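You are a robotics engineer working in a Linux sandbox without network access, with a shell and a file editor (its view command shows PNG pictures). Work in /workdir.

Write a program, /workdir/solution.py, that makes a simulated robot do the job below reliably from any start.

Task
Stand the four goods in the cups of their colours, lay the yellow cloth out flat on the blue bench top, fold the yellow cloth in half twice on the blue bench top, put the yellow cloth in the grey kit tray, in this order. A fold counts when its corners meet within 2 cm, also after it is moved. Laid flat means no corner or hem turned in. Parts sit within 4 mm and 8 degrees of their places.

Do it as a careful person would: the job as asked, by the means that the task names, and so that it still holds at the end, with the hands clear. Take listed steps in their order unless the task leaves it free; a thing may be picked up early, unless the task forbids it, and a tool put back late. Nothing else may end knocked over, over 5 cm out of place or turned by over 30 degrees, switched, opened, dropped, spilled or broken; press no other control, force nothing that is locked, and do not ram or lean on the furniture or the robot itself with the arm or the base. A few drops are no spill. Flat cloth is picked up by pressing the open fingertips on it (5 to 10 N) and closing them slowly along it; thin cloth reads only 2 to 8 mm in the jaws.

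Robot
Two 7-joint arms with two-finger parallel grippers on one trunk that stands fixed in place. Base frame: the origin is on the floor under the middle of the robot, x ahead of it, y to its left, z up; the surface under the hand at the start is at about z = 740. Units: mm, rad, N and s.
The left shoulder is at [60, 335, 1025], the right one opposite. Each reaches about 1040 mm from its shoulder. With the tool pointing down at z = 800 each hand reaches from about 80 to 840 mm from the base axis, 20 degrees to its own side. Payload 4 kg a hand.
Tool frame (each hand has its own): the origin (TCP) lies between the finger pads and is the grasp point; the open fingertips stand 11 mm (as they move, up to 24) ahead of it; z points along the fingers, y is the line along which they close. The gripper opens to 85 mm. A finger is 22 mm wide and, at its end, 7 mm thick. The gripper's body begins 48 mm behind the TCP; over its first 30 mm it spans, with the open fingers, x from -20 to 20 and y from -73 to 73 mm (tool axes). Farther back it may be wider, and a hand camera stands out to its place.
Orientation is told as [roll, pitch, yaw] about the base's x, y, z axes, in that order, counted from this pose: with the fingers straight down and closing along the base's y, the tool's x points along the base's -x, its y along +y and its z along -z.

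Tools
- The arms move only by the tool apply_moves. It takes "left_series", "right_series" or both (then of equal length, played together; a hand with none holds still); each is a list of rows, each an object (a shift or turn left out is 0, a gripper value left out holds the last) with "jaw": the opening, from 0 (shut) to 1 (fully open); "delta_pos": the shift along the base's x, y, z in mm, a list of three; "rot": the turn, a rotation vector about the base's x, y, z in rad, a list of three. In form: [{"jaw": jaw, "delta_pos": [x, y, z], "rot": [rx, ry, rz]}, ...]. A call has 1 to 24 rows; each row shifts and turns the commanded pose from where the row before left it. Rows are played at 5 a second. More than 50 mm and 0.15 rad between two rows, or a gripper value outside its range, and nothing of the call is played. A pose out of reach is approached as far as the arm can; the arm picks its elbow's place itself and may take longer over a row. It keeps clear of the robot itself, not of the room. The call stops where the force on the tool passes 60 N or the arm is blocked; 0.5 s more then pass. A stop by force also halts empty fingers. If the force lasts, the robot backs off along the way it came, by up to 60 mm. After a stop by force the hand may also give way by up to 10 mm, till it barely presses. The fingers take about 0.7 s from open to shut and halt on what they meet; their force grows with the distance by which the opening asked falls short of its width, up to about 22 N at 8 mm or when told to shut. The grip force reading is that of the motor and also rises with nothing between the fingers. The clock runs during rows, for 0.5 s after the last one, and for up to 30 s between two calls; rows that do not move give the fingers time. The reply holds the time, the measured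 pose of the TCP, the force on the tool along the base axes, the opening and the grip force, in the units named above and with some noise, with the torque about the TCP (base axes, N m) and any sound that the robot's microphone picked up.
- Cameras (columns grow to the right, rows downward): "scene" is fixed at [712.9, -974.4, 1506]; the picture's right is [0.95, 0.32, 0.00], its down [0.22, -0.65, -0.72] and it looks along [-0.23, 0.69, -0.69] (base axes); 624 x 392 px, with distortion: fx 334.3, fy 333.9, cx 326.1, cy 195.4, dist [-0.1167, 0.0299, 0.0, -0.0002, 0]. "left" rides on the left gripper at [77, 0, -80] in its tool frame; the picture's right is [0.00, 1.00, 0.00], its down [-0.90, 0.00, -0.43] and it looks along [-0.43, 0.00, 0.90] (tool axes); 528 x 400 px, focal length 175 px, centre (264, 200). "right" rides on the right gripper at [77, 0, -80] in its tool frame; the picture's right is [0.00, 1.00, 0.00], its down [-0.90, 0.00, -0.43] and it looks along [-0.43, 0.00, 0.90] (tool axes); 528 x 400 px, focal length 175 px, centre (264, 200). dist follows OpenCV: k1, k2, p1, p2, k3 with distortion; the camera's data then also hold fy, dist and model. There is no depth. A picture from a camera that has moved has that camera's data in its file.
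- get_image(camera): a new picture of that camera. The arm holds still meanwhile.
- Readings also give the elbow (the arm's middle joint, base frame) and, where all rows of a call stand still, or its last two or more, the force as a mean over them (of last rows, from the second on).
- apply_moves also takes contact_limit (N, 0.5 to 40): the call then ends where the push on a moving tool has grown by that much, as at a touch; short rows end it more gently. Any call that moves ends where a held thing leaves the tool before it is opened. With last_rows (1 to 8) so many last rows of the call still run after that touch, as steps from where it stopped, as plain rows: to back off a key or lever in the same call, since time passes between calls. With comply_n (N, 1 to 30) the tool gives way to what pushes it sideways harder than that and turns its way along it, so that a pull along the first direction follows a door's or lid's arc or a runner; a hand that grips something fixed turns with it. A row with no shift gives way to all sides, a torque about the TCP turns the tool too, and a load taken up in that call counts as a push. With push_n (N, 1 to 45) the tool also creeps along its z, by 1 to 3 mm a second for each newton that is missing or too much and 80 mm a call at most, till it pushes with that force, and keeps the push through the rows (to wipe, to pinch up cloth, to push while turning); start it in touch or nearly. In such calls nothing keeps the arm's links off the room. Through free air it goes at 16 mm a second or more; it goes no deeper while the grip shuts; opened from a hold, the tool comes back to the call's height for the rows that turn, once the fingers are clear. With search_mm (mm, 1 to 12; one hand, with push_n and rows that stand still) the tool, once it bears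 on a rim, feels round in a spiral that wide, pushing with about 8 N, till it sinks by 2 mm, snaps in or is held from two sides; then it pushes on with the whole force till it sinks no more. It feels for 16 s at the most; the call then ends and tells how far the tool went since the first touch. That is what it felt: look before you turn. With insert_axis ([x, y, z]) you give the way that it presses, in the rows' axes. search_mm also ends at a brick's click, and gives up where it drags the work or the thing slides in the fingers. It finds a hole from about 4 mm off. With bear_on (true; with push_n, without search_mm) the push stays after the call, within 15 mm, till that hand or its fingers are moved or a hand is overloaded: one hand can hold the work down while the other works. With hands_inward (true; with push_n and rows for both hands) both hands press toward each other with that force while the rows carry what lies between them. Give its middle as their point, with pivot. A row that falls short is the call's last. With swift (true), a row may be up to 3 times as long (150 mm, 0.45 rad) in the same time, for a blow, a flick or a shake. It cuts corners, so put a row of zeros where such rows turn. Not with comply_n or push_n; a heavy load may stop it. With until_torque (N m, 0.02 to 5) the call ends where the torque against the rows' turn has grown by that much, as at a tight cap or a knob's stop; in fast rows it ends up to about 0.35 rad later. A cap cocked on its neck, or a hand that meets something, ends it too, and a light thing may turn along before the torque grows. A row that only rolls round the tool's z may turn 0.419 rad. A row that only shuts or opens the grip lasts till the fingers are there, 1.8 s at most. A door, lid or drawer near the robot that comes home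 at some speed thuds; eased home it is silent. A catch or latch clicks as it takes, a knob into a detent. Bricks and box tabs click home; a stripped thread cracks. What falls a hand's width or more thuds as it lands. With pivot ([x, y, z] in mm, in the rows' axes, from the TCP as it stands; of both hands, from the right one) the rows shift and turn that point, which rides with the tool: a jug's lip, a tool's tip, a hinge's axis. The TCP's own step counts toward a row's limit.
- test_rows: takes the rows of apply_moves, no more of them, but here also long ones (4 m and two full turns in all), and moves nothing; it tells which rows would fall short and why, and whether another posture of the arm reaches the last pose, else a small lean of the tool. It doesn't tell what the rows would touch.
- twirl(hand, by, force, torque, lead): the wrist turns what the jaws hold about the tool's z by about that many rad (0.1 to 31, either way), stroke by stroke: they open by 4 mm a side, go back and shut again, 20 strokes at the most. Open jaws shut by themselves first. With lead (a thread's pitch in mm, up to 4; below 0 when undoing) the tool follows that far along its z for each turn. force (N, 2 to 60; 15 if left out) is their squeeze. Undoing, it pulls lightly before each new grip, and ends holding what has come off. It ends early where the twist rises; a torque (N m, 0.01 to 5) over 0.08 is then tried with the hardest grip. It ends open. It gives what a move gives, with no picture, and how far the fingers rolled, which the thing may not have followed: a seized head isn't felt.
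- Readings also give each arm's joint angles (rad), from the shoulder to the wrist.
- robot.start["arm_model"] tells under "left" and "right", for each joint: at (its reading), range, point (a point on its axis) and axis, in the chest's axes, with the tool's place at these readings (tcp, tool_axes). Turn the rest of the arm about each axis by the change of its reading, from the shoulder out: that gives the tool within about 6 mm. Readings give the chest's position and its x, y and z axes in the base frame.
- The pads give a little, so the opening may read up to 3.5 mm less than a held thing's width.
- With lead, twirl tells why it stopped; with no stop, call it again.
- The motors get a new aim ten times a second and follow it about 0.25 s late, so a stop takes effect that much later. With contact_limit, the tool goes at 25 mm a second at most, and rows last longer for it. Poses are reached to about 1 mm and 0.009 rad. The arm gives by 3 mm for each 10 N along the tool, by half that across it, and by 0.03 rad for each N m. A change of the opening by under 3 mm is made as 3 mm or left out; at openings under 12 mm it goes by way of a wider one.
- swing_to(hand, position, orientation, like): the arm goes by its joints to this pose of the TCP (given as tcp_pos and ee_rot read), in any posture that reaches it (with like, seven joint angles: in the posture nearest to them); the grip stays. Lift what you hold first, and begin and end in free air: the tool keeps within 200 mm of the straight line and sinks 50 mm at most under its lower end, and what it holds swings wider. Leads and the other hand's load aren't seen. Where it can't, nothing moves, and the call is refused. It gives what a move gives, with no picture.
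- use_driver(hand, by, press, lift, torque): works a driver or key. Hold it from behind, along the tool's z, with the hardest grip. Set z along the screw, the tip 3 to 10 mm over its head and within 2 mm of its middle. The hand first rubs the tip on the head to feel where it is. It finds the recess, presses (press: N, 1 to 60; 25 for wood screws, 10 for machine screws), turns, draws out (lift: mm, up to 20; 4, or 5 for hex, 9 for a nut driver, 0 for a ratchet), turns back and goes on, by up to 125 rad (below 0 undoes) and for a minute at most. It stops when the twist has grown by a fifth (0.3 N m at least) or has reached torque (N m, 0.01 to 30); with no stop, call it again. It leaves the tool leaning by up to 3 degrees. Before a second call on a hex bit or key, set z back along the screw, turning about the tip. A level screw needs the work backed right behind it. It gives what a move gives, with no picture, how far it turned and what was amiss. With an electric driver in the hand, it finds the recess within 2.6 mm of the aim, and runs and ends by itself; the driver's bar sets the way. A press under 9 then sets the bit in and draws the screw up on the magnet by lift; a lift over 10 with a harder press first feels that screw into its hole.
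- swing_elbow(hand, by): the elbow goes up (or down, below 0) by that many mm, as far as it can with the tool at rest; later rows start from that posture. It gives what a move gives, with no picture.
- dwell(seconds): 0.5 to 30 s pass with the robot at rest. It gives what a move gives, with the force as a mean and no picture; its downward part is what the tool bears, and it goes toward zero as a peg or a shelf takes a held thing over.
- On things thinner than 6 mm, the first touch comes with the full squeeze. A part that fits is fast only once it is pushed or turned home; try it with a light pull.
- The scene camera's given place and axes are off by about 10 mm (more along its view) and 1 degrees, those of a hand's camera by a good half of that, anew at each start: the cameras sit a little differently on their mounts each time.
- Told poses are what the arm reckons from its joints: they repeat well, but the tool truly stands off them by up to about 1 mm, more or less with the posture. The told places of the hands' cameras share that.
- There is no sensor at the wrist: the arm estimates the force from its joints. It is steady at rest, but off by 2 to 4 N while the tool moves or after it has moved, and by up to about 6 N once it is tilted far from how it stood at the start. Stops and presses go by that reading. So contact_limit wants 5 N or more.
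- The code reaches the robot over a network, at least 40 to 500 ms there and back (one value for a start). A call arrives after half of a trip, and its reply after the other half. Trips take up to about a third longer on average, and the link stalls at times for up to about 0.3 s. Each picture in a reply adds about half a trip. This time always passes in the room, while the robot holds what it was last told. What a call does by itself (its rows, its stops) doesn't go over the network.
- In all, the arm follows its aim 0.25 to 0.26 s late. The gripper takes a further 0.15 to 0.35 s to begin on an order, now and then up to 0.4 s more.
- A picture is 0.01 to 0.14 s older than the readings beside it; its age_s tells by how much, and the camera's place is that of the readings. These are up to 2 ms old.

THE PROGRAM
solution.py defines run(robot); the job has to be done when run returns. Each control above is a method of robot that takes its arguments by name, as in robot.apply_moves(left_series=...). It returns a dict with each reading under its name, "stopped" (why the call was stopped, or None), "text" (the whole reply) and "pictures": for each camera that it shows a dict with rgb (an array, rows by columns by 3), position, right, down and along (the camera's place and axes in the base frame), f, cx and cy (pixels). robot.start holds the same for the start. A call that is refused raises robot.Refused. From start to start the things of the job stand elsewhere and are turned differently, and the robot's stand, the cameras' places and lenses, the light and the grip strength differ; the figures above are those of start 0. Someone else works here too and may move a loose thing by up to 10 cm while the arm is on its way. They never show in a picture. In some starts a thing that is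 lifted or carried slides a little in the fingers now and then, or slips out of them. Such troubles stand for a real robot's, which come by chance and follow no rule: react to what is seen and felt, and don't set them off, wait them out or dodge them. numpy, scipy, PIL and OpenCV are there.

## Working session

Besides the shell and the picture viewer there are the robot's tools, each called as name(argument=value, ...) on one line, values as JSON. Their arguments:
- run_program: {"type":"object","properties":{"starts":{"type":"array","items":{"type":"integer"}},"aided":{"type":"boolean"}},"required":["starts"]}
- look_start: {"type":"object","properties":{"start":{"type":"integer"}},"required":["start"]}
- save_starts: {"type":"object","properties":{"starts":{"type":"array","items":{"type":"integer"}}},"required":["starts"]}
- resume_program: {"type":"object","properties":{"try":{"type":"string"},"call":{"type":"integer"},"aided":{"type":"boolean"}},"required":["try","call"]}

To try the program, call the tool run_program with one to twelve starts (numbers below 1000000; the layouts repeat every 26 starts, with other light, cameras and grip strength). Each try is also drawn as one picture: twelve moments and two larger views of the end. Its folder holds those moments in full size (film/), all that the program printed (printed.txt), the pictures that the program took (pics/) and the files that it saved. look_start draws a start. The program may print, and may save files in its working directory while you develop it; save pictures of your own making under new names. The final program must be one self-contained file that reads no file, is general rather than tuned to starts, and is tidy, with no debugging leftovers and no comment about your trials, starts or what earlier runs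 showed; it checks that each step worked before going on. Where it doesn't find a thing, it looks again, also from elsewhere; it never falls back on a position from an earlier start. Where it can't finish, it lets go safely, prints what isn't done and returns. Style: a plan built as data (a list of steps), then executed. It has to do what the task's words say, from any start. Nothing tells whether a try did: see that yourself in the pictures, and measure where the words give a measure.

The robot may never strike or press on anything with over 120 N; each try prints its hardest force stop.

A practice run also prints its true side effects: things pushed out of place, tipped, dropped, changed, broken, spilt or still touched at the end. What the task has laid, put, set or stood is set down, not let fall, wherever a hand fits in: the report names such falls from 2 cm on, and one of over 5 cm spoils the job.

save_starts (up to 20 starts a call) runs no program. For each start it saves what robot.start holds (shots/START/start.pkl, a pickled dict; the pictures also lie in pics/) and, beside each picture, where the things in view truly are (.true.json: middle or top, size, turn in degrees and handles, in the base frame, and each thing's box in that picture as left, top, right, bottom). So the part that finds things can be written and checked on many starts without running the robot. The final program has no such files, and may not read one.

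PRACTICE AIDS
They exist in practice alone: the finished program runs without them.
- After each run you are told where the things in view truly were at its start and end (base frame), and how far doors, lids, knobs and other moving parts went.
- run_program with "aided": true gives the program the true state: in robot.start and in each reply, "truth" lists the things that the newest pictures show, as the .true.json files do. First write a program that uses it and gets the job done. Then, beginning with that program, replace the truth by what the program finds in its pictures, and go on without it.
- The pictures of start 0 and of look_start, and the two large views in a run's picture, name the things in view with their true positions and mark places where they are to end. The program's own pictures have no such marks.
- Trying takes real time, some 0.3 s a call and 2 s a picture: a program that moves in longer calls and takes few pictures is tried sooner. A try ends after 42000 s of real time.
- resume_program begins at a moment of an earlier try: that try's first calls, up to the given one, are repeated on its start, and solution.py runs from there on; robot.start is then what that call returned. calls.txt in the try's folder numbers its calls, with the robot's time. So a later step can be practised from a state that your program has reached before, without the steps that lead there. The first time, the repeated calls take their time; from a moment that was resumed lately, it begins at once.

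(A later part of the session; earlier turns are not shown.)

```bash
cd /workdir && cat src/76_fold.py
```

```text
# ---------------------------------------------------------------- folding the cloth and stowing it

# Both layers of the folded cloth are taken by their faces, at a corner that sticks out over the bench's near edge.
OVERHANG = 36.0    # how far that corner sticks out
SKEW = -0.26       # the cloth lies turned by this much, so that its other near corner stays on the bench
SLOPE = 0.9        # the right hand lies this far over, with its fingers pointing left
SLOPING_PLACE = np.array([470.0, -330.0])    # here it can be laid over and set upright without its wrist passing straight
BITE = 22.0        # how deep the fingers take the cloth
# The way of the hands in the second fold: share of the distance, height, share of the half turn, slack between them.
ARCH = [(0.03, 22, 0.03, 3), (0.15, 65, 0.2, 8), (0.33, 102, 0.38, 12), (0.5, 115, 0.52, 12),
        (0.68, 102, 0.66, 12), (0.84, 68, 0.82, 8), (0.95, 32, 0.97, 4), (1.0, 14, 1.0, 2)]
# The way of the hand into the tray: distance from its end, height over the floor, share of the tilt for hanging.
DESCENT = [(215, 255, 1.0), (210, 205, 1.0), (150, 175, 1.0), (90, 125, 0.9), (40, 70, 0.6), (12, 30, 0.2), (0, 11, 0.0)]


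class Sheet(namedtuple("Sheet", "near_open far_open far_crease near_crease")):
    """The corners of folded cloth that lies with its last crease on the left."""

    @classmethod
    def seen(cls, job):
        side, axis = job.crease, -across(job.crease)
        return cls(*(job.cloth.frame[job.cloth.corner_toward(a * axis + b * side)] for a, b in ((-1, -1), (1, -1), (1, 1), (-1, 1))))

    @classmethod
    def planned(cls, job, y, length):
        corner, axis = np.array([job.bench.near - OVERHANG, y]), along(SKEW)
        return cls(*(corner + a * length * axis + b * CLOTH / 2 * across(axis) for a, b in ((0, 0), (1, 0), (1, 1), (0, 1))))

    @property
    def axis(self):
        return unit(self.far_open + self.far_crease - self.near_open - self.near_crease)

    @property
    def middle(self):
        return np.mean(self, 0)

    def bite(self, bench):
        """Where the tip of the finger under the overhanging corner belongs."""
        x = bench.near - 18
        return np.array([x, self.near_open[1] + (x - self.near_open[0]) * np.tan(heading(self.axis)) + BITE - 2])

    def crease_grip(self, bench, outline=None):
        """One finger stands on the cloth while the other sweeps the crease up against it."""
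        side = across(self.axis)
        point = self.near_crease + max(16.0, (bench.near + 9 - self.near_crease[0]) / self.axis[0]) * self.axis
        if outline:
            offsets = outline.points - point
            point = point + side * (offsets[np.abs(offsets @ self.axis) < 11] @ side).max()
        return Grip(point + (16 - VAR["bitel"]) * side, heading(self.axis) + np.pi, 32.0, -16 * side)


def aslant(tip, jaw, yaw=np.pi, way=np.pi / 2, slope=SLOPE):
    """The pose with the fingers sloping down toward a heading, and the tip of the lower finger's pad at tip."""
    rot = tool(yaw, 0.0, slope * along(way))
    return Pose(tip + jaw / 2 * rot[:, 1] * np.sign(rot[2, 1]) - fingertip(jaw) * rot[:, 2], rot, jaw)


def has_size(outline, length, width, within):
    sides = np.sort(outline.sides)
    debug("size?", outline.spread, outline.sides, outline.corner_gaps, outline.raggedness)
    return np.abs(sides - [width, width, length, length]).max() < within


def plan_first_fold(job):
    """The lift by both ends of the cloth's middle line, or None if the arms cannot make it. The half that comes
    to lie below has the longer way round the bend at the fingers, and gets an allowance for it."""
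    sides = np.roll(job.cloth.frame, -1, 0) - job.cloth.frame
    opening = min(38.0 + 20 * job.missed_folds, 78.0)
    grips = side_grips(job.cloth, int(abs(sides[0, 1]) > abs(sides[1, 1])), 0.5, 12.0, opening)
    hold, lay, comfort = best_hold(job, grips, lambda _: plan_drags(job, CLOTH, (CLOTH - opening) / 2 + 15, [15]))
    hold = Hold({hand: grip._replace(xy=grip.xy + 2 * across(along(hold.heading))) for hand, grip in hold.grips.items()})
    return Lift("fold", hold, lay) if comfort >= 0 else None


def fold_once(job):
    """Lift the cloth so that it hangs in two equal halves, lay it down like that, and check its new size."""
    lift = plan_first_fold(job)
    if not lift:
        raise Trouble("the cloth lies out of reach")
    _, hold, lay = lift
    debug_hold(hold, lay)
    if not pinch(job, hold):
        job.missed_folds += 1
        raise Trouble("the fingers missed the cloth")
    hold = Hold({hand: grip._replace(xy=job.arms.tip(hand)[:2]) for hand, grip in hold.grips.items()})
    hang_and_lay(job, hold, lay)
    open_hands(job, dict.fromkeys(HANDS, 28 * lay.direction), 50.0)
    job.go({hand: Pose(job.arms.pos(hand) + at(SIDE[hand] * 50 * along(lay.heading), 50.0)) for hand in HANDS})
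    job.cloth_place, job.crease = lay.end - 55 * lay.direction, lay.direction
    look_at_cloth(job, "folded")
    if not has_size(job.cloth, CLOTH, CLOTH / 2, 25):
        raise Trouble("the fold is uneven")


def slide_cloth(job, goal, angle):
    """Press the open fingertips on the folded cloth and slide it, as it is, until its middle is at the goal
    and it has turned by the angle."""
    middle = job.cloth.middle
    options = [[hand] + [reaching(hand, at(xy, BENCH_Z + 7), heading(job.crease) + flip + by, JAW_MAX, level=True)
                         for xy, by in ((middle, 0), (goal, angle))] for hand in HANDS for flip in (0, np.pi)]
    hand, first, last = max(options, key=lambda option: min(
        roll_room(option[0], option[1:]), 3 * clearance(job, option[1:]), 60 + 10 * SIDE[option[0]]) - 400 * sum(map(slant, option[1:])))
    approach(job, {hand: first})
    job.go({hand: Pose(), "rows": 6}, push_n=VAR["slide"])
    debug("slide from", job.arms.tip(hand))
    job.go({hand: Pose(last.pos + job.arms.pos(hand) - first.pos, last.rot), "step": 15, "rows": 1 + int(abs(angle) / 0.09)}, {}, push_n=VAR["slide"])
    job.draw_back({hand: Pose(job.arms.pos(hand) + 60 * UP)})
    job.cloth_place = goal
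    look_at_cloth(job, "turned")
    job.crease = job.cloth.side_point(job.cloth.side_toward(-along(heading(job.crease) + 0.85 * angle)))[1]


def present_corner(job, length, comfort):
    """Slide the cloth until its open corner overhangs the bench's edge, at the place that the function comfort rates best."""
    goal = max((Sheet.planned(job, y, length) for y in np.arange(0.0, 260, 10)), key=comfort)
    for _ in range(7):
        sheet = Sheet.seen(job)
        angle, shift = wrap(SKEW - heading(sheet.axis)), goal.near_open - sheet.near_open
        debug("present", angle, shift, comfort(goal))
        if abs(angle) > 0.1 or abs(shift[1]) > 12:
            slide_cloth(job, goal.middle + [OVERHANG * (abs(angle) > 0.4), 0], np.clip(1.1 * angle, -1.7, 1.7))
        elif abs(shift[0]) > 4:
            slide_cloth(job, job.cloth.middle + shift, 0.0)
        else:
            return sheet
    raise Trouble("the cloth could not be slid to the bench's edge")


def take_corner(job, sheet):
    """Pass the right hand's lower finger under the overhanging corner from the side, and shut the fingers on it."""
    tip = at(sheet.bite(job.bench), BENCH_Z)
    beside, before, under = (aslant(tip + [0, y, z], VAR["w"]) for y, z in ((-50, 30), (-50, -VAR["deep"]), (-3, -VAR["deep"])))
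    high = above(beside)
    job.go(*job.travel("right", high._replace(pos=at(SLOPING_PLACE, high.pos[2]))),
           {"right": Pose(np.maximum(high.pos, [420, -np.inf, 0]))}, {"right": high})
    job.go({"right": beside}, {"right": before, "step": 15}, {"right": under, "step": 12},
           *({"right": aslant(tip + 2 * UP, jaw), "step": 8} for jaw in np.linspace(VAR["w"], 0.0, 5)), {"rows": 4})
    debug_look(job, "right", "taken")
    if "right" not in holding(job):
        raise Trouble("the fingers missed the corner")


def leave_corner(job, rise):
    """Open the right hand without moving its lower finger, and draw that finger out, level or rising by the rise."""
    rot = job.arms.rot("right")
    here, back = job.arms.pos("right") + 7 * rot[:, 1] * np.sign(rot[2, 1]), -unit(rot[:2, 2])
    debug_look(job, "right", "down")
    job.go({"right": Pose(here, None, job.arms.opening("right") + 14)}, {"rows": 3})
    job.draw_back({"right": Pose(here + at((30 - 0.4 * rise) * back, rise)), "step": 10})
    job.draw_back({"right": Pose(here + at(35 * back, 90.0))})
    job.go(job.rise("right"))


def arch_legs(job, sheet, starts):
    """The legs on which the hands take the near corners from these places over to the far ones, turning them upside down."""
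    side, skew = across(sheet.axis), heading(sheet.axis)
    trips = {}
    for hand, (near, far) in zip(HANDS, ((sheet.near_crease, sheet.far_crease), (sheet.near_open, sheet.far_open))):
        trips[hand] = (near + far - 2 * starts[hand]) @ unit(far - near) * unit(far - near)
    legs = []
    for share, height, turned, slack in ARCH:
        slack *= VAR["slack"]
        left, right = (at(starts[hand] + share * trips[hand] - SIDE[hand] * slack / 2 * side, BENCH_Z + height) for hand in HANDS)
        legs.append({"left": reaching("left", left + 2 * UP, skew + (1 + 0.9 * turned) * np.pi, 0.0, -VAR["splay"] * min(3 * share, 1) * side),
                     "right": aslant(right, 0.0, np.pi - turned * (np.pi - 2 * skew), np.pi / 2 + 2 * turned * skew), "step": 20})
    return legs


def corner_comfort(job, sheet):
    """How well the right hand can take the overhanging corner; of good places, those nearer to the tray are better."""
    poses = [aslant(at(sheet.bite(job.bench) + [0, y], BENCH_Z), 50.0) for y in (-50, 0)]
    room = cloth_room(job, np.array(sheet) + [OVERHANG + 40, 0]).min()
    return min(15.0, 3 * room, 3 * clearance(job, poses), *(ease("right", pose.pos, pose.rot) for pose in poses)) - 0.02 * sheet.near_open[1]


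def arch_comfort(job, sheet):
    grip = sheet.crease_grip(job.bench)
    legs = arch_legs(job, sheet, {"left": grip.xy + grip.draw, "right": sheet.bite(job.bench)})
    poses = [leg[hand] for leg in legs for hand in HANDS]
    return min(corner_comfort(job, sheet), 3 * clearance(job, poses), *(ease(hand, *leg[hand][:2]) + 30 for leg in legs for hand in HANDS))


def fold_again(job):
    """Take both near corners, carry them over and lay them on the far ones."""
    sheet = present_corner(job, CLOTH, lambda sheet: arch_comfort(job, sheet))
    side = across(sheet.axis)
    if not pinch(job, Hold({"left": sheet.crease_grip(job.bench, job.cloth)})):
        raise Trouble("the fingers missed the crease")
    take_corner(job, sheet)
    job.go(*arch_legs(job, sheet, {hand: job.arms.tip(hand)[:2] for hand in HANDS}), {})
    if len(holding(job)) < 2:
        raise Trouble("the cloth slipped out of the fingers")
    debug_look(job, "left", "down")
    here = job.arms.pos("left")
    job.go({"left": Pose(here + at(16 * side, -3.0), None, 36.0), "rows": 3}, {})
    job.draw_back({"left": Pose(here + at((18 + VAR["flop"]) * side, -3.0)), "step": 10})
    job.draw_back({"left": Pose(here + at((28 + VAR["flop"]) * side, 90.0))})
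    leave_corner(job, 3.0)
    job.go({"right": Pose(at(SLOPING_PLACE, job.arms.pos("right")[2]))})
    job.cloth_place, job.crease = sheet.middle + CLOTH / 4 * sheet.axis, -sheet.axis
    look_at_cloth(job, "folded")
    if not has_size(job.cloth, CLOTH / 2, CLOTH / 2, 25):
        raise Trouble("the fold is uneven")


def stow_legs(job, sheet, yaw):
    """The legs on which the right hand lifts the folded cloth by its corner and lays it in the tray with its axis at the yaw."""
    tip, by = sheet.bite(job.bench), yaw - heading(sheet.axis)
    diagonal, length = unit(sheet.far_crease - tip), norm(sheet.far_crease - tip)
    around = turn(by * UP)[:2, :2]
    end = job.tray.point(CLOTH_BAY, 0) + around @ (tip - sheet.middle + [0, 8])
    way = [(tip + ahead * diagonal, BENCH_Z + height, tilt, 0.0, slope)
           for ahead, height, tilt, slope in ((15, 40, 0.2, SLOPE), (70, 130, 0.8, 0.75), (130, length + 60, 1.0, VAR["tray"]))]
    way += [(end + back * length / 195 * around @ diagonal, TRAY_FLOOR_Z + height, tilt, by, VAR["tray"]) for back, height, tilt in DESCENT]
    return [{"right": reaching("right", at(xy, z), np.pi + turned, 0.0,
                               slope * along(np.pi / 2 + turned) - VAR["tilt"] * tilt * along(heading(diagonal) + turned)), "step": 25}
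            for xy, z, tilt, turned, slope in way]


def stow_comfort(job, legs):
    poses = [leg["right"] for leg in legs]
    return min(roll_room("right", poses), 3 * clearance(job, poses[3:]) + 30, *(ease("right", pose.pos, pose.rot) for pose in poses))


def stow_cloth(job):
    """Take the folded cloth by its four corners together, lift it and lay it in the tray's bay."""
    job.go({"left": PARKED["left"]})
    find_tray(job)
    sheet = present_corner(job, CLOTH / 2, lambda sheet: corner_comfort(job, sheet))
    quarter = job.tray.yaw - np.pi / 2 * np.round(job.tray.yaw / (np.pi / 2))
    legs = max((stow_legs(job, sheet, quarter + k * np.pi / 2) for k in (0, 2, 1, -1)), key=lambda legs: min(stow_comfort(job, legs), 0))
    debug("stow comfort", stow_comfort(job, legs))
    job.shift(PARKED)
    take_corner(job, sheet)
    job.go(*legs[:4], {"rows": 3})
    debug_look(job, "right left", "hanging")
    if "right" not in holding(job):
        raise Trouble("the cloth slipped out of the fingers")
    job.go(*legs[4:], {})
    leave_corner(job, 28.0)
    bay = job.tray.point(CLOTH_BAY, 0)
    view = job.look_from("right", viewpoint("right", bay, 930.0, facing("right", bay, 0.5)))
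    job.cloth, _ = trace_cloth(view, TRAY_FLOOR_Z + 5)
    debug_tell(job, "stowed", job.cloth)
    if not job.cloth or job.tray.distance(job.cloth.points).max() > 0:
        raise Trouble("the cloth is not all in the tray")
    job.cloth_place = job.cloth.middle
    if not has_size(job.cloth, CLOTH / 2, CLOTH / 2, 25):
        raise Trouble("the folds have shifted")
```

```bash
cd /workdir; cat src/10_head.py src/20_arms.py
```

```text
"""Stand four goods in their cups, spread a cloth, fold it twice and lay it in the tray.

Lengths are in mm and angles in rad, in the robot's base frame unless said otherwise.
The job is the list PLAN at the end of this file; run() works through it.
"""
import contextlib
import itertools
from collections import namedtuple
from functools import cached_property

import cv2
import numpy as np
from scipy.ndimage import gaussian_filter1d, map_coordinates, minimum_filter1d
from scipy.optimize import least_squares
from scipy.spatial.transform import Rotation

HANDS = ("left", "right")
SIDE = {"left": 1.0, "right": -1.0}
UP = np.array([0.0, 0.0, 1.0])
BENCH_Z = 740.0


class Trouble(Exception):
    """A step cannot go on as planned."""


def note(*words):
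    """Tell how the job is going."""
    print(*words)


def norm(v):
    return float(np.linalg.norm(v))


def unit(v):
    v = np.asarray(v, float)
    return v / max(norm(v), 1e-9)


def wrap(angle):
    return (angle + np.pi) % (2 * np.pi) - np.pi


def heading(v):
    return float(np.arctan2(v[1], v[0]))


def along(angle):
    return np.array([np.cos(angle), np.sin(angle)])


def across(v):
    """A level vector turned a quarter turn to the left."""
    return np.array([-v[1], v[0]])


def at(xy, z):
    """Level coordinates (one point or many) raised to a height."""
    xy = np.asarray(xy, float)[..., :2]
    return np.concatenate([xy, np.broadcast_to(np.asarray(z, float)[..., None], xy.shape[:-1] + (1,))], -1)


def turn(rotvec):
    return Rotation.from_rotvec(rotvec).as_matrix()
# ---------------------------------------------------------------- arms

FINGERS_DOWN = np.diag([-1.0, 1.0, -1.0])
JAW_MAX = 85.0
UPPER_ARM, FOREARM, WRIST_TO_TCP = 421.0, 314.0, 309.5
SHOULDER = {hand: np.array([60.0, 335.0 * SIDE[hand], 1025.0]) for hand in HANDS}

Pose = namedtuple("Pose", "pos rot jaw", defaults=(None, None, None))
Posture = namedtuple("Posture", "elbow wrist span bend roll")


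def fingertip(opening):
    """How far the fingertips stand ahead of the TCP; they swing forward as they shut."""
    return np.sqrt(57.5 ** 2 - (opening / 2 - 5.5) ** 2) - 33.0


def tool(yaw, pitch=0.0, lean=(0.0, 0.0)):
    """Tool axes: pitched about the closing line, turned by yaw, then leant so that the fingers
    point toward the level vector lean, by its length."""
    return turn([lean[1], -lean[0], 0.0]) @ turn(UP * yaw) @ turn([0.0, pitch, 0.0]) @ FINGERS_DOWN


def yaw_of(rot):
    return heading(rot[:, 1]) - np.pi / 2


def posture(hand, pos, rot):
    """Roughly how the arm stands at a pose, with the elbow up."""
    wrist = pos - WRIST_TO_TCP * rot[:, 2] - SHOULDER[hand]
    span = min(norm(wrist), UPPER_ARM + FOREARM - 1.0)
    out = unit(wrist)
    ahead = (span ** 2 + UPPER_ARM ** 2 - FOREARM ** 2) / (2 * span)
    elbow = ahead * out + np.sqrt(max(UPPER_ARM ** 2 - ahead ** 2, 0.0)) * unit(UP - out * out[2])
    forearm = unit(span * out - elbow)
    hinge = unit(np.cross(forearm, rot[:, 2]))
    roll = np.arctan2(-SIDE[hand] * hinge @ rot[:, 0], -hinge @ rot[:, 1])
    bend = np.arccos(np.clip(forearm @ rot[:, 2], -1, 1))
    return Posture(SHOULDER[hand] + elbow, SHOULDER[hand] + wrist, norm(wrist), float(bend), float(roll))


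def ease(hand, pos, rot):
    """How far a pose lies inside the arm's comfortable range, in mm (below 0: outside it)."""
    _, _, span, bend, roll = posture(hand, pos, rot)
    return min(722.0 - span, span - 275.0, 200 * (1.92 - bend), 200 * (bend - 0.3), 200 * (2.95 - abs(roll)))


def roll_room(hand, poses):
    """Like ease, for the wrist's roll on the way through several poses."""
    return 200 * (2.95 - np.abs(np.unwrap([posture(hand, pose.pos, pose.rot).roll for pose in poses])).max())


def arm_gap(poses):
    """Roughly the least distance between the two arms."""
    balls = []
    for hand, pose in poses.items():
        elbow, wrist = posture(hand, pose.pos, pose.rot)[:2]
        middles = np.r_[np.linspace(pose.pos - 60 * pose.rot[:, 2], wrist, 7), np.linspace(wrist, elbow, 8),
                        pose.pos + np.array([[75.0, 0, -87], [62, 0, -150]]) @ pose.rot.T]
        balls.append((middles, np.r_[60, 60, 60, 62, 66, 70, 70, [60] * 8, 36, 45]))
    (a, radii_a), (b, radii_b) = balls
    return float((np.linalg.norm(a[:, None] - b, axis=2) - radii_a[:, None] - radii_b).min())


def drawn_in(hand, pose):
    """The pose moved level toward the shoulder as far as the arm's length requires."""
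    wrist = pose.pos - WRIST_TO_TCP * pose.rot[:, 2] - SHOULDER[hand]
    excess = norm(wrist[:2]) - np.sqrt(max(728.0 ** 2 - wrist[2] ** 2, 0.0))
    return pose._replace(pos=pose.pos - max(excess, 0.0) * unit(at(wrist, 0.0)))


class Chain:
    """One arm's joints. It follows a path with the least joint motion, so its elbow wanders."""

    def __init__(self, model, chest):
        self.at, self.ranges, self.points, self.axes, self.tcp = (np.array(model[key], float)
                                                                  for key in ("at", "range", "point", "axis", "tcp"))
        self.chest = np.array(chest, float)

    def frames(self, joints):
        """A point on each joint's axis, these axes, and the TCP."""
        rot, shift, points, axes = np.eye(3), self.chest, [], []
        for point, axis, own in zip(self.points, self.axes, turn(self.axes * (joints - self.at)[:, None])):
            points.append(rot @ point + shift)
            axes.append(rot @ axis)
            rot = rot @ own
            shift = points[-1] - rot @ point
        return np.array(points), np.array(axes), rot @ self.tcp + shift

    def after(self, joints, row):
        """The joints after a row."""
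        for _ in range(3):
            points, axes, tcp = self.frames(joints)
            jacobian = np.c_[np.cross(axes, tcp - points) / 1000, axes]
            twist = np.r_[np.divide(row["delta_pos"], 1000), row["rot"]] / 3
            joints = joints + jacobian @ np.linalg.solve(jacobian.T @ jacobian + 1e-5 * np.eye(6), twist)
        return joints

    def strays(self, joints, wall):
        """Whether the elbow should be brought back to its highest place: near the side wall or a joint's end,
        or when it has swung far, the hand is in free air and the upper arm would not then stand upright."""
        points, _, tcp = self.frames(joints)
        elbow, out = points[3] - points[1], unit(points[5] - points[1])
        aside = elbow - (elbow @ out) * out
        top = unit(UP - out * out[2])
        highest, swivel = elbow - aside + norm(aside) * top, np.arccos(np.clip(unit(aside) @ top, -1, 1))
        if points[3][1] > wall - 85 and elbow[1] > highest[1] + 20:
            return True
        if np.abs(self.ranges - joints[:, None]).min() < 0.1 and swivel > 0.15:
            return True
        return swivel > 0.35 and norm(aside) > 90 and tcp[2] > BENCH_Z + 85 and highest[:2] @ unit(out[:2]) > 110


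class Arms:
    """Moves the hands along straight legs between absolute poses and keeps the latest readings."""

    def __init__(self, robot):
        self.robot = robot
        self.state = robot.start
        self.chains = {hand: Chain(self.state["arm_model"][hand], self.state["chest position"]) for hand in HANDS}
        self.side_wall, self.cramped = np.inf, set()

    def pos(self, hand):
        return np.array(self.state[hand + "_tcp_pos"], float)

    def rot(self, hand):
        return Rotation.from_euler("xyz", self.state[hand + "_ee_rot"]).as_matrix() @ FINGERS_DOWN

    def opening(self, hand):
        return float(self.state[hand + "_gripper_width"])

    def tip(self, hand):
        return self.pos(hand) + self.rot(hand)[:, 2] * fingertip(self.opening(hand))

    def force(self, hand):
        return np.array(self.state.get(hand + "_mean force", self.state[hand + "_contact_force"]), float)

    def call(self, control, **arguments):
        try:
            self.state = getattr(self.robot, control)(**arguments)
        except self.robot.Refused as refusal:
            raise Trouble(f"{control} was refused: {refusal}") from refusal
        return self.state

    @staticmethod
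    def _turns(hand, start, goal, joint):
        """Split a change of orientation into a roll about the tool's axis, taken the way round that
        the last joint allows from its present angle, and a tilt."""
        tilt = np.cross(start.rot[:, 2], goal.rot[:, 2])
        tilt = unit(tilt) * np.arctan2(norm(tilt), start.rot[:, 2] @ goal.rot[:, 2])
        rest = start.rot.T @ turn(-tilt) @ goal.rot
        roll = np.arctan2(rest[1, 0], rest[0, 0])
        if abs(roll) > 0.7:
            change = posture(hand, goal.pos, goal.rot).roll - joint
            roll += 2 * np.pi * np.round((SIDE[hand] * change - roll) / (2 * np.pi))
        return roll, tilt

    def trace(self, legs):
        """The poses, row by row, of legs given as dicts: hand -> Pose, 'step' (mm a row), 'rows' (at least)."""
        hands = [hand for hand in HANDS if any(hand in leg for leg in legs)]
        path = {hand: [Pose(self.pos(hand), self.rot(hand))] for hand in hands}
        joints = {hand: self.state[hand + "_joint angles"][6] for hand in hands}
        for leg in legs:
            count, changes = leg.get("rows", 1), {}
            for hand in hands:
                start, goal = path[hand][-1], leg.get(hand, Pose())
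                goal = Pose(start.pos if goal.pos is None else np.asarray(goal.pos, float),
                            start.rot if goal.rot is None else goal.rot, goal.jaw)
                roll, tilt = self._turns(hand, start, goal, joints[hand])
                joints[hand] += SIDE[hand] * roll
                changes[hand] = start, goal, roll, tilt
                count = max(count, int(np.ceil(norm(goal.pos - start.pos) / leg.get("step", 48.0))),
                            int(np.ceil(np.hypot(roll, norm(tilt)) / 0.145)))
            for count in itertools.count(count):
                rows = {hand: [drawn_in(hand, Pose(start.pos + share * (goal.pos - start.pos),
                                                   turn(share * tilt) @ start.rot @ turn(UP * share * roll), goal.jaw))
                               for share in np.arange(1, count + 1) / count]
                        for hand, (start, goal, roll, tilt) in changes.items()}
                if all(norm(a.pos - b.pos) < 49.5 for h in hands for a, b in zip(path[h][-1:] + rows[h], rows[h])):
                    break
            for hand in hands:
                path[hand] += rows[hand]
        return path

    def _steady_rows(self, hand, rows, least):
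        """How many of the rows, and at least so many, can be played before the elbow strays."""
        joints = np.array(self.state[hand + "_joint angles"], float)
        for count, row in enumerate(rows):
            if count >= least and self.chains[hand].strays(joints, self.side_wall):
                return count
            joints = self.chains[hand].after(joints, row)
        return len(rows)

    def move(self, *legs, **options):
        """Play the legs, and raise the elbows on the way where they stray. Returns why the robot stopped
        or fell short, or None."""
        series = {}
        for hand, poses in self.trace(legs).items():
            rows = series[hand] = []
            for before, after in zip(poses, poses[1:]):
                rows.append({"delta_pos": (after.pos - before.pos).tolist(),
                             "rot": Rotation.from_matrix(after.rot @ before.rot.T).as_rotvec().tolist()})
                if after.jaw is not None:
                    rows[-1]["jaw"] = float(np.clip(after.jaw / JAW_MAX, 0.0, 1.0))
        least = dict.fromkeys(series, 24 if options else 1)
        while total := len(next(iter(series.values()))):
            size = int(np.ceil(total / np.ceil(total / 24)))
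            steady = {hand: self._steady_rows(hand, rows[:size], least[hand]) for hand, rows in series.items()}
            count = min(steady.values())
            reply = self.call("apply_moves", **{hand + "_series": rows[:count] for hand, rows in series.items()}, **options)
            short = [key for key in reply if "out of reach" in key]
            self.cramped |= {hand for hand in series if any(hand in key for key in short) or reply[hand + "_joint angles"][5] < 0
                             or "blocked" in (reply["stopped"] or "")}
            if reply["stopped"] or short:
                return reply["stopped"] or short[0]
            for hand in series:
                if steady[hand] < min(size, count + 3):
                    if self.call("swing_elbow", hand=hand, by=200.0)["stopped"]:
                        return self.state["stopped"]
                    least[hand] = 2 if norm(np.subtract(self.state[hand + "_elbow"], reply[hand + "_elbow"])) > 10 else 8
                series[hand] = series[hand][count:]
        return None
```

```bash
cd /workdir && cat src/50_job.py src/90_plan.py src/70_cloth_seen.py
```

```text
# ---------------------------------------------------------------- what the robot knows, and looking around

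def hand_boxes(opening):
    """The hand as boxes in tool axes: their middles and half sizes."""
    tip, half = fingertip(opening), opening / 2
    spans = [((-20, 20), (-max(half + 31, 58), max(half + 31, 58)), (-78, -48)),    # body
             ((-42, 42), (-62, 62), (-105, -78)),
             ((-62, 46), (-46, 46), (-330, -105)),                                # wrist
             ((35, 108), (-16, 16), (-112, -62)),                                 # camera
             ((35, 95), (-48, 48), (-180, -120))]
    for s in (-1, 1):
        spans += [((-11, 11), sorted((s * half, s * (half + 9))), (tip - 22, tip)),
                  ((-13, 13), sorted((s * half, s * (half + 17))), (tip - 42, tip - 22)),
                  ((-20, 20), sorted((s * half, s * (half + 31))), (-48, tip - 42))]
    spans = np.array(spans, float)
    return spans.mean(2), (spans[..., 1] - spans[..., 0]) / 2


def hand_corners(pose):
    middles, halves = hand_boxes(pose.jaw)
    signs = np.array(list(itertools.product((-1, 1), repeat=3)))
    return pose.pos + (middles[:, None] + halves[:, None] * signs).reshape(-1, 3) @ pose.rot.T


def hand_gap(pose, points, boxes=slice(None)):
    """The least distance from the hand to any of the points."""
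    if not len(points):
        return 99.0
    middles, halves = hand_boxes(pose.jaw)
    over = np.abs(((points - pose.pos) @ pose.rot)[:, None] - middles[boxes]) - halves[boxes]
    return float((np.linalg.norm(np.maximum(over, 0), axis=2) + np.minimum(over.max(2), 0)).min())


TRAVEL_Z = BENCH_Z + 135  # fingertips at this height pass over every good


def above(pose, z=TRAVEL_Z):
    """The pose raised until the lowest part of the hand is at z."""
    return pose._replace(pos=pose.pos + UP * (z - hand_corners(pose)[:, 2].min()))


class Job:
    """The robot together with all that it has found out."""

    def __init__(self, robot):
        self.robot, self.arms = robot, Arms(robot)
        self.cameras, self.views = {}, []
        for hand in HANDS:
            picture = robot.start["pictures"][hand]
            self.cameras[hand] = Camera(picture, self.arms.pos(hand))
            self.cameras[hand].balance(picture)
            self.views.append(View(hand, self.cameras[hand], picture, self.arms.pos(hand)))
        self.bench = self.tray = None
        self.goods, self.load = {}, None
        self.seated, self.lost, self.upset = set(), set(), set()    # colours of goods
        self.heap = np.zeros((0, 3))
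        self.cloth = self.crease = None      # the cloth's outline, and the side of it that is its last fold
        self.cloth_place = np.array([500.0, 200.0])
        self.overhang = False                # whether held cloth may hang beyond the bench's edge
        self.missed_folds = 0

    def look(self, hand):
        picture = self.robot.get_image(camera=hand)["pictures"][hand]
        self.views = self.views[-15:] + [View(hand, self.cameras[hand], picture, self.arms.pos(hand))]
        return self.views[-1]

    def pose(self, hand):
        return Pose(self.arms.pos(hand), self.arms.rot(hand), self.arms.opening(hand))

    def go(self, *legs, **options):
        """Move, and treat any stop as trouble."""
        stopped = self.arms.move(*legs, **options)
        if stopped:
            raise Trouble(stopped)

    def draw_back(self, leg):
        """Move open hands off the cloth; that it leaves them on the way is no trouble."""
        if "left the tool" in (self.arms.move(leg) or "") or self.arms.state["stopped"]:
            self.go(leg)

    def rise(self, hand):
        """A leg straight up to where the hand passes over all goods, if it is not there yet."""
        here = self.pose(hand)
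        return {hand: Pose(at(here.pos, max(here.pos[2], above(here).pos[2])))}

    def travel(self, hand, goal):
        """Legs that take the empty hand over everything to a pose above the goods."""
        start = self.rise(hand)[hand].pos
        path = self.arms.trace([{hand: Pose(start)}, {hand: goal}])[hand]
        lowest = min(hand_corners(pose._replace(jaw=goal.jaw))[:, 2].min() for pose in path if pose.pos[2] > start[2] - 1 or pose.jaw is not None)
        extra = UP * max(0.0, TRAVEL_Z - 5 - lowest)
        return [{hand: Pose(start + extra)}, {hand: goal._replace(pos=goal.pos + extra)}, {hand: goal}]

    def shift(self, goals):
        """Take both hands over the goods to their goals: together, or one after the other if that keeps the arms apart."""
        def gap(legs):
            path = self.arms.trace(legs)
            return min(15.0, *(arm_gap(dict(zip(HANDS, poses))) for poses in zip(path["left"][1:], path["right"][1:])))

        rise = {**self.rise("left"), **self.rise("right")}
        orders = [[goals]] + [[{hand: goals[hand]} for hand in order] for order in itertools.permutations(HANDS)]
        self.go(*max(([rise] + legs for legs in orders), key=gap), {})

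    def unwind(self):
        """Lift each empty hand whose arm has fallen short of a pose, been blocked or bent its wrist the wrong way,
        and swing that arm back to how it stood at first."""
        start = self.robot.start
        for hand in sorted(self.arms.cramped):
            self.arms.move({hand: Pose(at(self.arms.pos(hand), max(self.arms.pos(hand)[2], TRAVEL_Z + 80)))})
            if self.arms.pos(hand)[2] > TRAVEL_Z + 60:
                with contextlib.suppress(Trouble):
                    self.arms.call("swing_to", hand=hand, position=list(start[hand + "_tcp_pos"]),
                                   orientation=list(start[hand + "_ee_rot"]), like=list(start[hand + "_joint angles"]))
        self.arms.cramped.clear()

    def look_from(self, hand, pose):
        self.go(*self.travel(hand, pose), {})
        return self.look(hand)

    def wall_gap(self, pose):
        """The least distance from the hand to the walls behind and left of the bench."""
        return float(self.bench.margins(hand_corners(pose))[:, [1, 3]].min())

    def obstacles(self, without=None):
        """Points on the tray and on the goods."""
        ahead, left = (np.linspace(-half, half, int(half / 4)) for half in TRAY_HALF)
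        rim = [self.tray.point(u, v) for u in ahead for v in left[[0, -1]]]
        rim += [self.tray.point(u, v) for u in (ahead[0], CUP_ROW - 35, ahead[-1]) for v in left]
        cups = [self.tray.cup(colour) + (radius + 2) * circle(16) for colour, (_, radius) in CUPS.items()]
        goods = [placing.cloud() for colour, placing in self.goods.items() if colour != without]
        return np.concatenate([at(rim, TRAY_RIM_Z), at(np.concatenate(cups), CUP_RIM_Z)] + goods)

    def resting(self, hand):
        """A pose high up at the hand's own side, out of the other hand's way."""
        y = min(self.bench.left - 190, 340.0) if hand == "left" else -400.0
        return Pose(np.array([400.0, y, 1080.0]), tool(SIDE[hand] * 1.2), JAW_MAX)


def viewpoint(hand, xy, z, yaw, pitch=0.0):
    """A pose from which the hand's camera has xy well in view, drawn in until the arm reaches it."""
    rot = tool(yaw, pitch)
    pos = at(xy, z) + at(along(yaw), 0.0) * (77 - (z + 80 - BENCH_Z) * np.tan(0.36 - pitch))
    for _ in range(60):
        if ease(hand, pos, rot) > 0:
            break
        outward = unit(at(pos - SHOULDER[hand], 0.0))
        pos = pos + 10 * outward * (1 if norm((pos - SHOULDER[hand])[:2]) < 450 else -1)
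    return Pose(pos, rot, JAW_MAX)


def facing(hand, xy, twist):
    """The yaw that points away from the hand's shoulder toward xy, twisted the way that its wrist turns."""
    return heading(xy - SHOULDER[hand][:2]) + SIDE[hand] * twist


def bench_tour(job, height=1020.0):
    """Pictures from above that together cover the bench."""
    bench = job.bench
    for hand, y in (("right", bench.right + 250), ("right", bench.right + 500), ("left", bench.left - 280)):
        for x in (bench.near + 180, bench.far - 150):
            xy = np.array([x, y])
            other = HANDS[hand == "left"]
            job.go({hand: Pose(at(job.arms.pos(hand), max(job.arms.pos(hand)[2], TRAVEL_Z + 40)))},
                   {hand: viewpoint(hand, xy, height, facing(hand, xy, 0.5)), other: job.resting(other)}, {})
            yield job.look(hand)


def trace_heap(views, bench):
    """Points that are yellow in every picture that shows them."""
    grid = np.stack(np.meshgrid(np.arange(bench.near, bench.far, 12.0), np.arange(bench.right, bench.left, 12.0),
                                BENCH_Z + np.array([8.0, 30, 50, 70])), -1).reshape(-1, 3)
    yellow, bare = np.zeros(len(grid)), np.zeros(len(grid))
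    for view in views:
        pixels = view.project(grid)
        yellow += view.inside(pixels) * sample(view.mask("yellow"), pixels)
        bare += view.inside(pixels) * sample(view.mask("blue"), pixels)
    return grid[(yellow > 1.5) & (bare < 0.5)]


def get_bearings(job):
    """Look at the cups and the bench's edges from several poses, and calibrate both cameras on them."""
    job.bench = rough_bench(job.views)
    job.arms.side_wall = job.bench.left
    found = next(filter(None, map(spot_cups, itertools.chain(job.views[-1:], bench_tour(job)))), None)
    if not found:
        raise Trouble("the tray's cups were not found")
    job.tray = found[0]
    for _ in range(3):
        cups = job.tray.point(CUP_ROW, 0)
        end = np.array([(job.bench.near + job.bench.far) / 2 - 60, job.bench.left - 230])
        views = []
        for z, twist, pitch in ((1000, 0.25, 0.0), (880, 0.25, 0.25), (880, 1.6, 0.1), (880, 3.1, 0.1)):
            left = Pose(at([np.clip(end[0], 420, 600), min(end[1], 330)], z + 15), tool(twist + 0.4 * (twist < 3), 0.0), JAW_MAX)
            job.go({"right": viewpoint("right", cups, z, facing("right", cups, twist), pitch), "left": left}, {})
            views += [job.look(hand) for hand in HANDS]
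        job.bench, job.tray, agreement = calibrate(views, job.cameras)
        if agreement > 0.85:
            job.arms.side_wall = job.bench.left
            job.heap = trace_heap(views, job.bench)
            if len(job.heap):
                job.cloth_place = job.heap[:, :2].mean(0)
            return
    raise Trouble("the cameras could not be calibrated")
# ---------------------------------------------------------------- the plan

def stand_clear(job):
    """Check that the goods still stand in their cups, and take the hands away."""
    check_cups(job)
    if len(job.seated) < len(GOODS):
        stand_goods(job)
    job.shift(PARKED)


# After trouble in a step, the hands let go by its release, and the plan goes on so many steps back.
Step = namedtuple("Step", "title action release back tries")

PLAN = [
    Step("find the bench and the tray", get_bearings, Job.unwind, back=0, tries=2),
    Step("stand the four goods in their cups", stand_goods, free_carrier, back=0, tries=3),
    Step("lay the cloth out flat", spread_cloth, free_hands, back=0, tries=2),
    Step("fold the cloth in half", fold_once, free_hands, back=1, tries=5),
    Step("fold the cloth in half again", fold_again, free_hands, back=2, tries=4),
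    Step("put the cloth in the tray", stow_cloth, free_hands, back=3, tries=3),
    Step("check the tray and stand clear", stand_clear, free_carrier, back=0, tries=2),
]


def run(robot):
    job, index, failures = Job(robot), 0, [0] * len(PLAN)
    while index < len(PLAN):
        step = PLAN[index]
        try:
            step.action(job)
            note(f"Done: {step.title}.")
            index += 1
        except Trouble as trouble:
            note(f"Could not {step.title}: {trouble}.")
            with contextlib.suppress(Trouble):
                step.release(job)
            failures[index] += 1
            if failures[index] == step.tries:
                with contextlib.suppress(Trouble):
                    job.shift(PARKED)
                note("Not done: " + "; ".join(step.title for step in PLAN[index:]) + ".")
                return
            index -= step.back
# ---------------------------------------------------------------- the cloth's outline

CLOTH = 315.0    # side of the square cloth
SPACING = 2.0    # between the points of an outline


def cross(a, b):
    return a[..., 0] * b[..., 1] - a[..., 1] * b[..., 0]


class Outline:
    """The cloth's silhouette on a level surface, as evenly spaced points that run anticlockwise."""

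    def __init__(self, points):
        points = gaussian_filter1d(points, 0.8, axis=0, mode="wrap")
        area = cross(points, np.roll(points, -1, 0)).sum() / 2
        loop = np.r_[points, points[:1]][::int(np.sign(area))]
        run = np.r_[0, np.cumsum(np.linalg.norm(np.diff(loop, axis=0), axis=1))]
        self.points = np.stack([np.interp(np.arange(0, run[-1], SPACING), run, loop[:, k]) for k in (0, 1)], 1)
        self.area = abs(float(area))
        moments = cv2.moments(self.points.astype(np.float32))
        self.middle = np.array([moments["m10"], moments["m01"]]) / moments["m00"]

    @property
    def spread(self):
        """The share of the cloth's full area that it covers."""
        return self.area / CLOTH ** 2

    def angles(self, arm):
        """The inner angle at every point, between the points that far before and after it."""
        steps = int(arm / SPACING)
        before, after = (np.roll(self.points, shift, 0) - self.points for shift in (steps, -steps))
        return np.arctan2(cross(after, before), (after * before).sum(1)) % (2 * np.pi)

    @cached_property
    def corners(self):
        """Indices of the points where the outline bends sharply outward."""
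        angles = (self.angles(10.0) + self.angles(24.0) + self.angles(44.0)) / 3
        return np.flatnonzero((angles == minimum_filter1d(angles, 17, mode="wrap")) & (angles < 2.5))

    def between(self, first, last):
        """The points from one index on to another."""
        return self.points[(first + np.arange((last - first) % len(self.points) + 1)) % len(self.points)]

    def depth(self, xy):
        """How far a point lies inside the outline."""
        return cv2.pointPolygonTest(self.points.astype(np.float32), tuple(map(float, xy)), True)

    @cached_property
    def frame(self):
        """The four corners, anticlockwise, of the quadrilateral whose sides fit the outline best."""
        corners = cv2.boxPoints(cv2.minAreaRect(self.points.astype(np.float32))).astype(float)
        corners = corners[::int(np.sign(cross(corners[1] - corners[0], corners[2] - corners[1])))]
        for _ in range(3):
            sides = np.roll(corners, -1, 0) - corners
            offsets = self.points[:, None] - corners
            nearest = np.abs(cross(sides, offsets) / np.linalg.norm(sides, axis=1)).argmin(1)
            shares = (offsets * sides).sum(2) / (sides ** 2).sum(1)
            lines = []
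            for k in range(4):
                points = self.points[(nearest == k) & (np.abs(shares[:, k] - 0.5) < 0.42)]
                points = points if len(points) > 5 else corners[[k, (k + 1) % 4]]
                lines.append(cv2.fitLine(points.astype(np.float32), cv2.DIST_L1, 0, 0.01, 0.01).reshape(2, 2))
            if any(abs(cross(lines[k - 1][0], lines[k][0])) < 0.5 for k in range(4)):
                break
            corners = np.array([p + u * cross(q - p, v) / cross(u, v)
                                for (u, p), (v, q) in zip(lines[-1:] + lines, lines)], float)
        return corners

    @property
    def sides(self):
        return np.linalg.norm(np.roll(self.frame, -1, 0) - self.frame, axis=1)

    @property
    def corner_gaps(self):
        """How far the outline stays from each corner of its frame."""
        return np.linalg.norm(self.points[:, None] - self.frame, axis=2).min(0)

    def corner_toward(self, way):
        """The index of the frame's corner that lies farthest in a direction."""
        return int(np.argmax(self.frame @ way))

    def side_toward(self, way):
        """The index of the frame's side, and of its first corner, that faces a direction."""
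        return int(np.argmax(cross(way, np.roll(self.frame, -1, 0) - self.frame)))

    def side_point(self, k, share=0.5):
        """The place on the outline at a share of the way along the frame's side k, and the inward direction there."""
        a, b, c, d = np.roll(self.frame, -k, 0)
        point = a + share * (b - a)
        inward = unit(d + share * (c - d) - point)
        offsets = self.points - point
        close = (np.abs(cross(offsets, inward)) < 30) & (offsets @ inward < 60)
        return point + inward * (np.median(offsets[close] @ inward) if close.any() else 0.0), inward

    @property
    def raggedness(self):
        """The greatest distance from the outline to its frame."""
        frame = self.frame.astype(np.float32)
        return max(abs(cv2.pointPolygonTest(frame, tuple(point), True)) for point in self.points)


def trace_cloth(view, level=BENCH_Z + 2):
    """The outline of the largest yellow patch in a picture (or None), and whether all of it shows."""
    count, labels, stats, _ = cv2.connectedComponentsWithStats(cv2.morphologyEx(view.mask("yellow"), cv2.MORPH_CLOSE, disc(1)))
    if count < 2 or stats[1:, cv2.CC_STAT_AREA].max() < 300:
        return None, False
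    patch = (labels == 1 + stats[1:, cv2.CC_STAT_AREA].argmax()).astype(np.uint8)
    pixels, normals = view.outline(patch)
    if len(pixels) < 30:
        return None, False
    beyond = pixels + 4 * normals
    fingers = (sample(view.hsv[..., 1], beyond) < 0.2) & (beyond[:, 1] > 0.55 * view.size[1])
    whole = view.inside(cv2.findNonZero(patch)[:, 0], 5).all() and fingers.sum() < 4
    return Outline(view.on_level(pixels, level)), bool(whole)


def bluntness(view, outline, k):
    """How far the cloth's border in a close picture stays from where the edges at the outline's corner k would meet."""
    corner = outline.frame[k]
    points = view.on_level(view.outline(view.mask("yellow"))[0], BENCH_Z + 2)
    points = points[np.linalg.norm(points - corner, axis=1) < 90]
    lines = []
    for j in (1, -1):
        edge = unit(outline.frame[(k + j) % 4] - corner)
        near = points[(np.abs((points - corner) @ edge - 36) < 20) & (np.abs(cross(edge, points - corner)) < 14)]
        if len(near) < 10:
            return max(outline.corner_gaps[k], 12.0)
        lines.append((np.median(cross(edge, near - corner)), edge))
    offsets, edges = zip(*lines)
    meeting = corner + np.linalg.solve([across(edge) for edge in edges], offsets)
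    outward = -unit(edges[0] + edges[1])
    return float(((meeting - points) @ outward).min())
```

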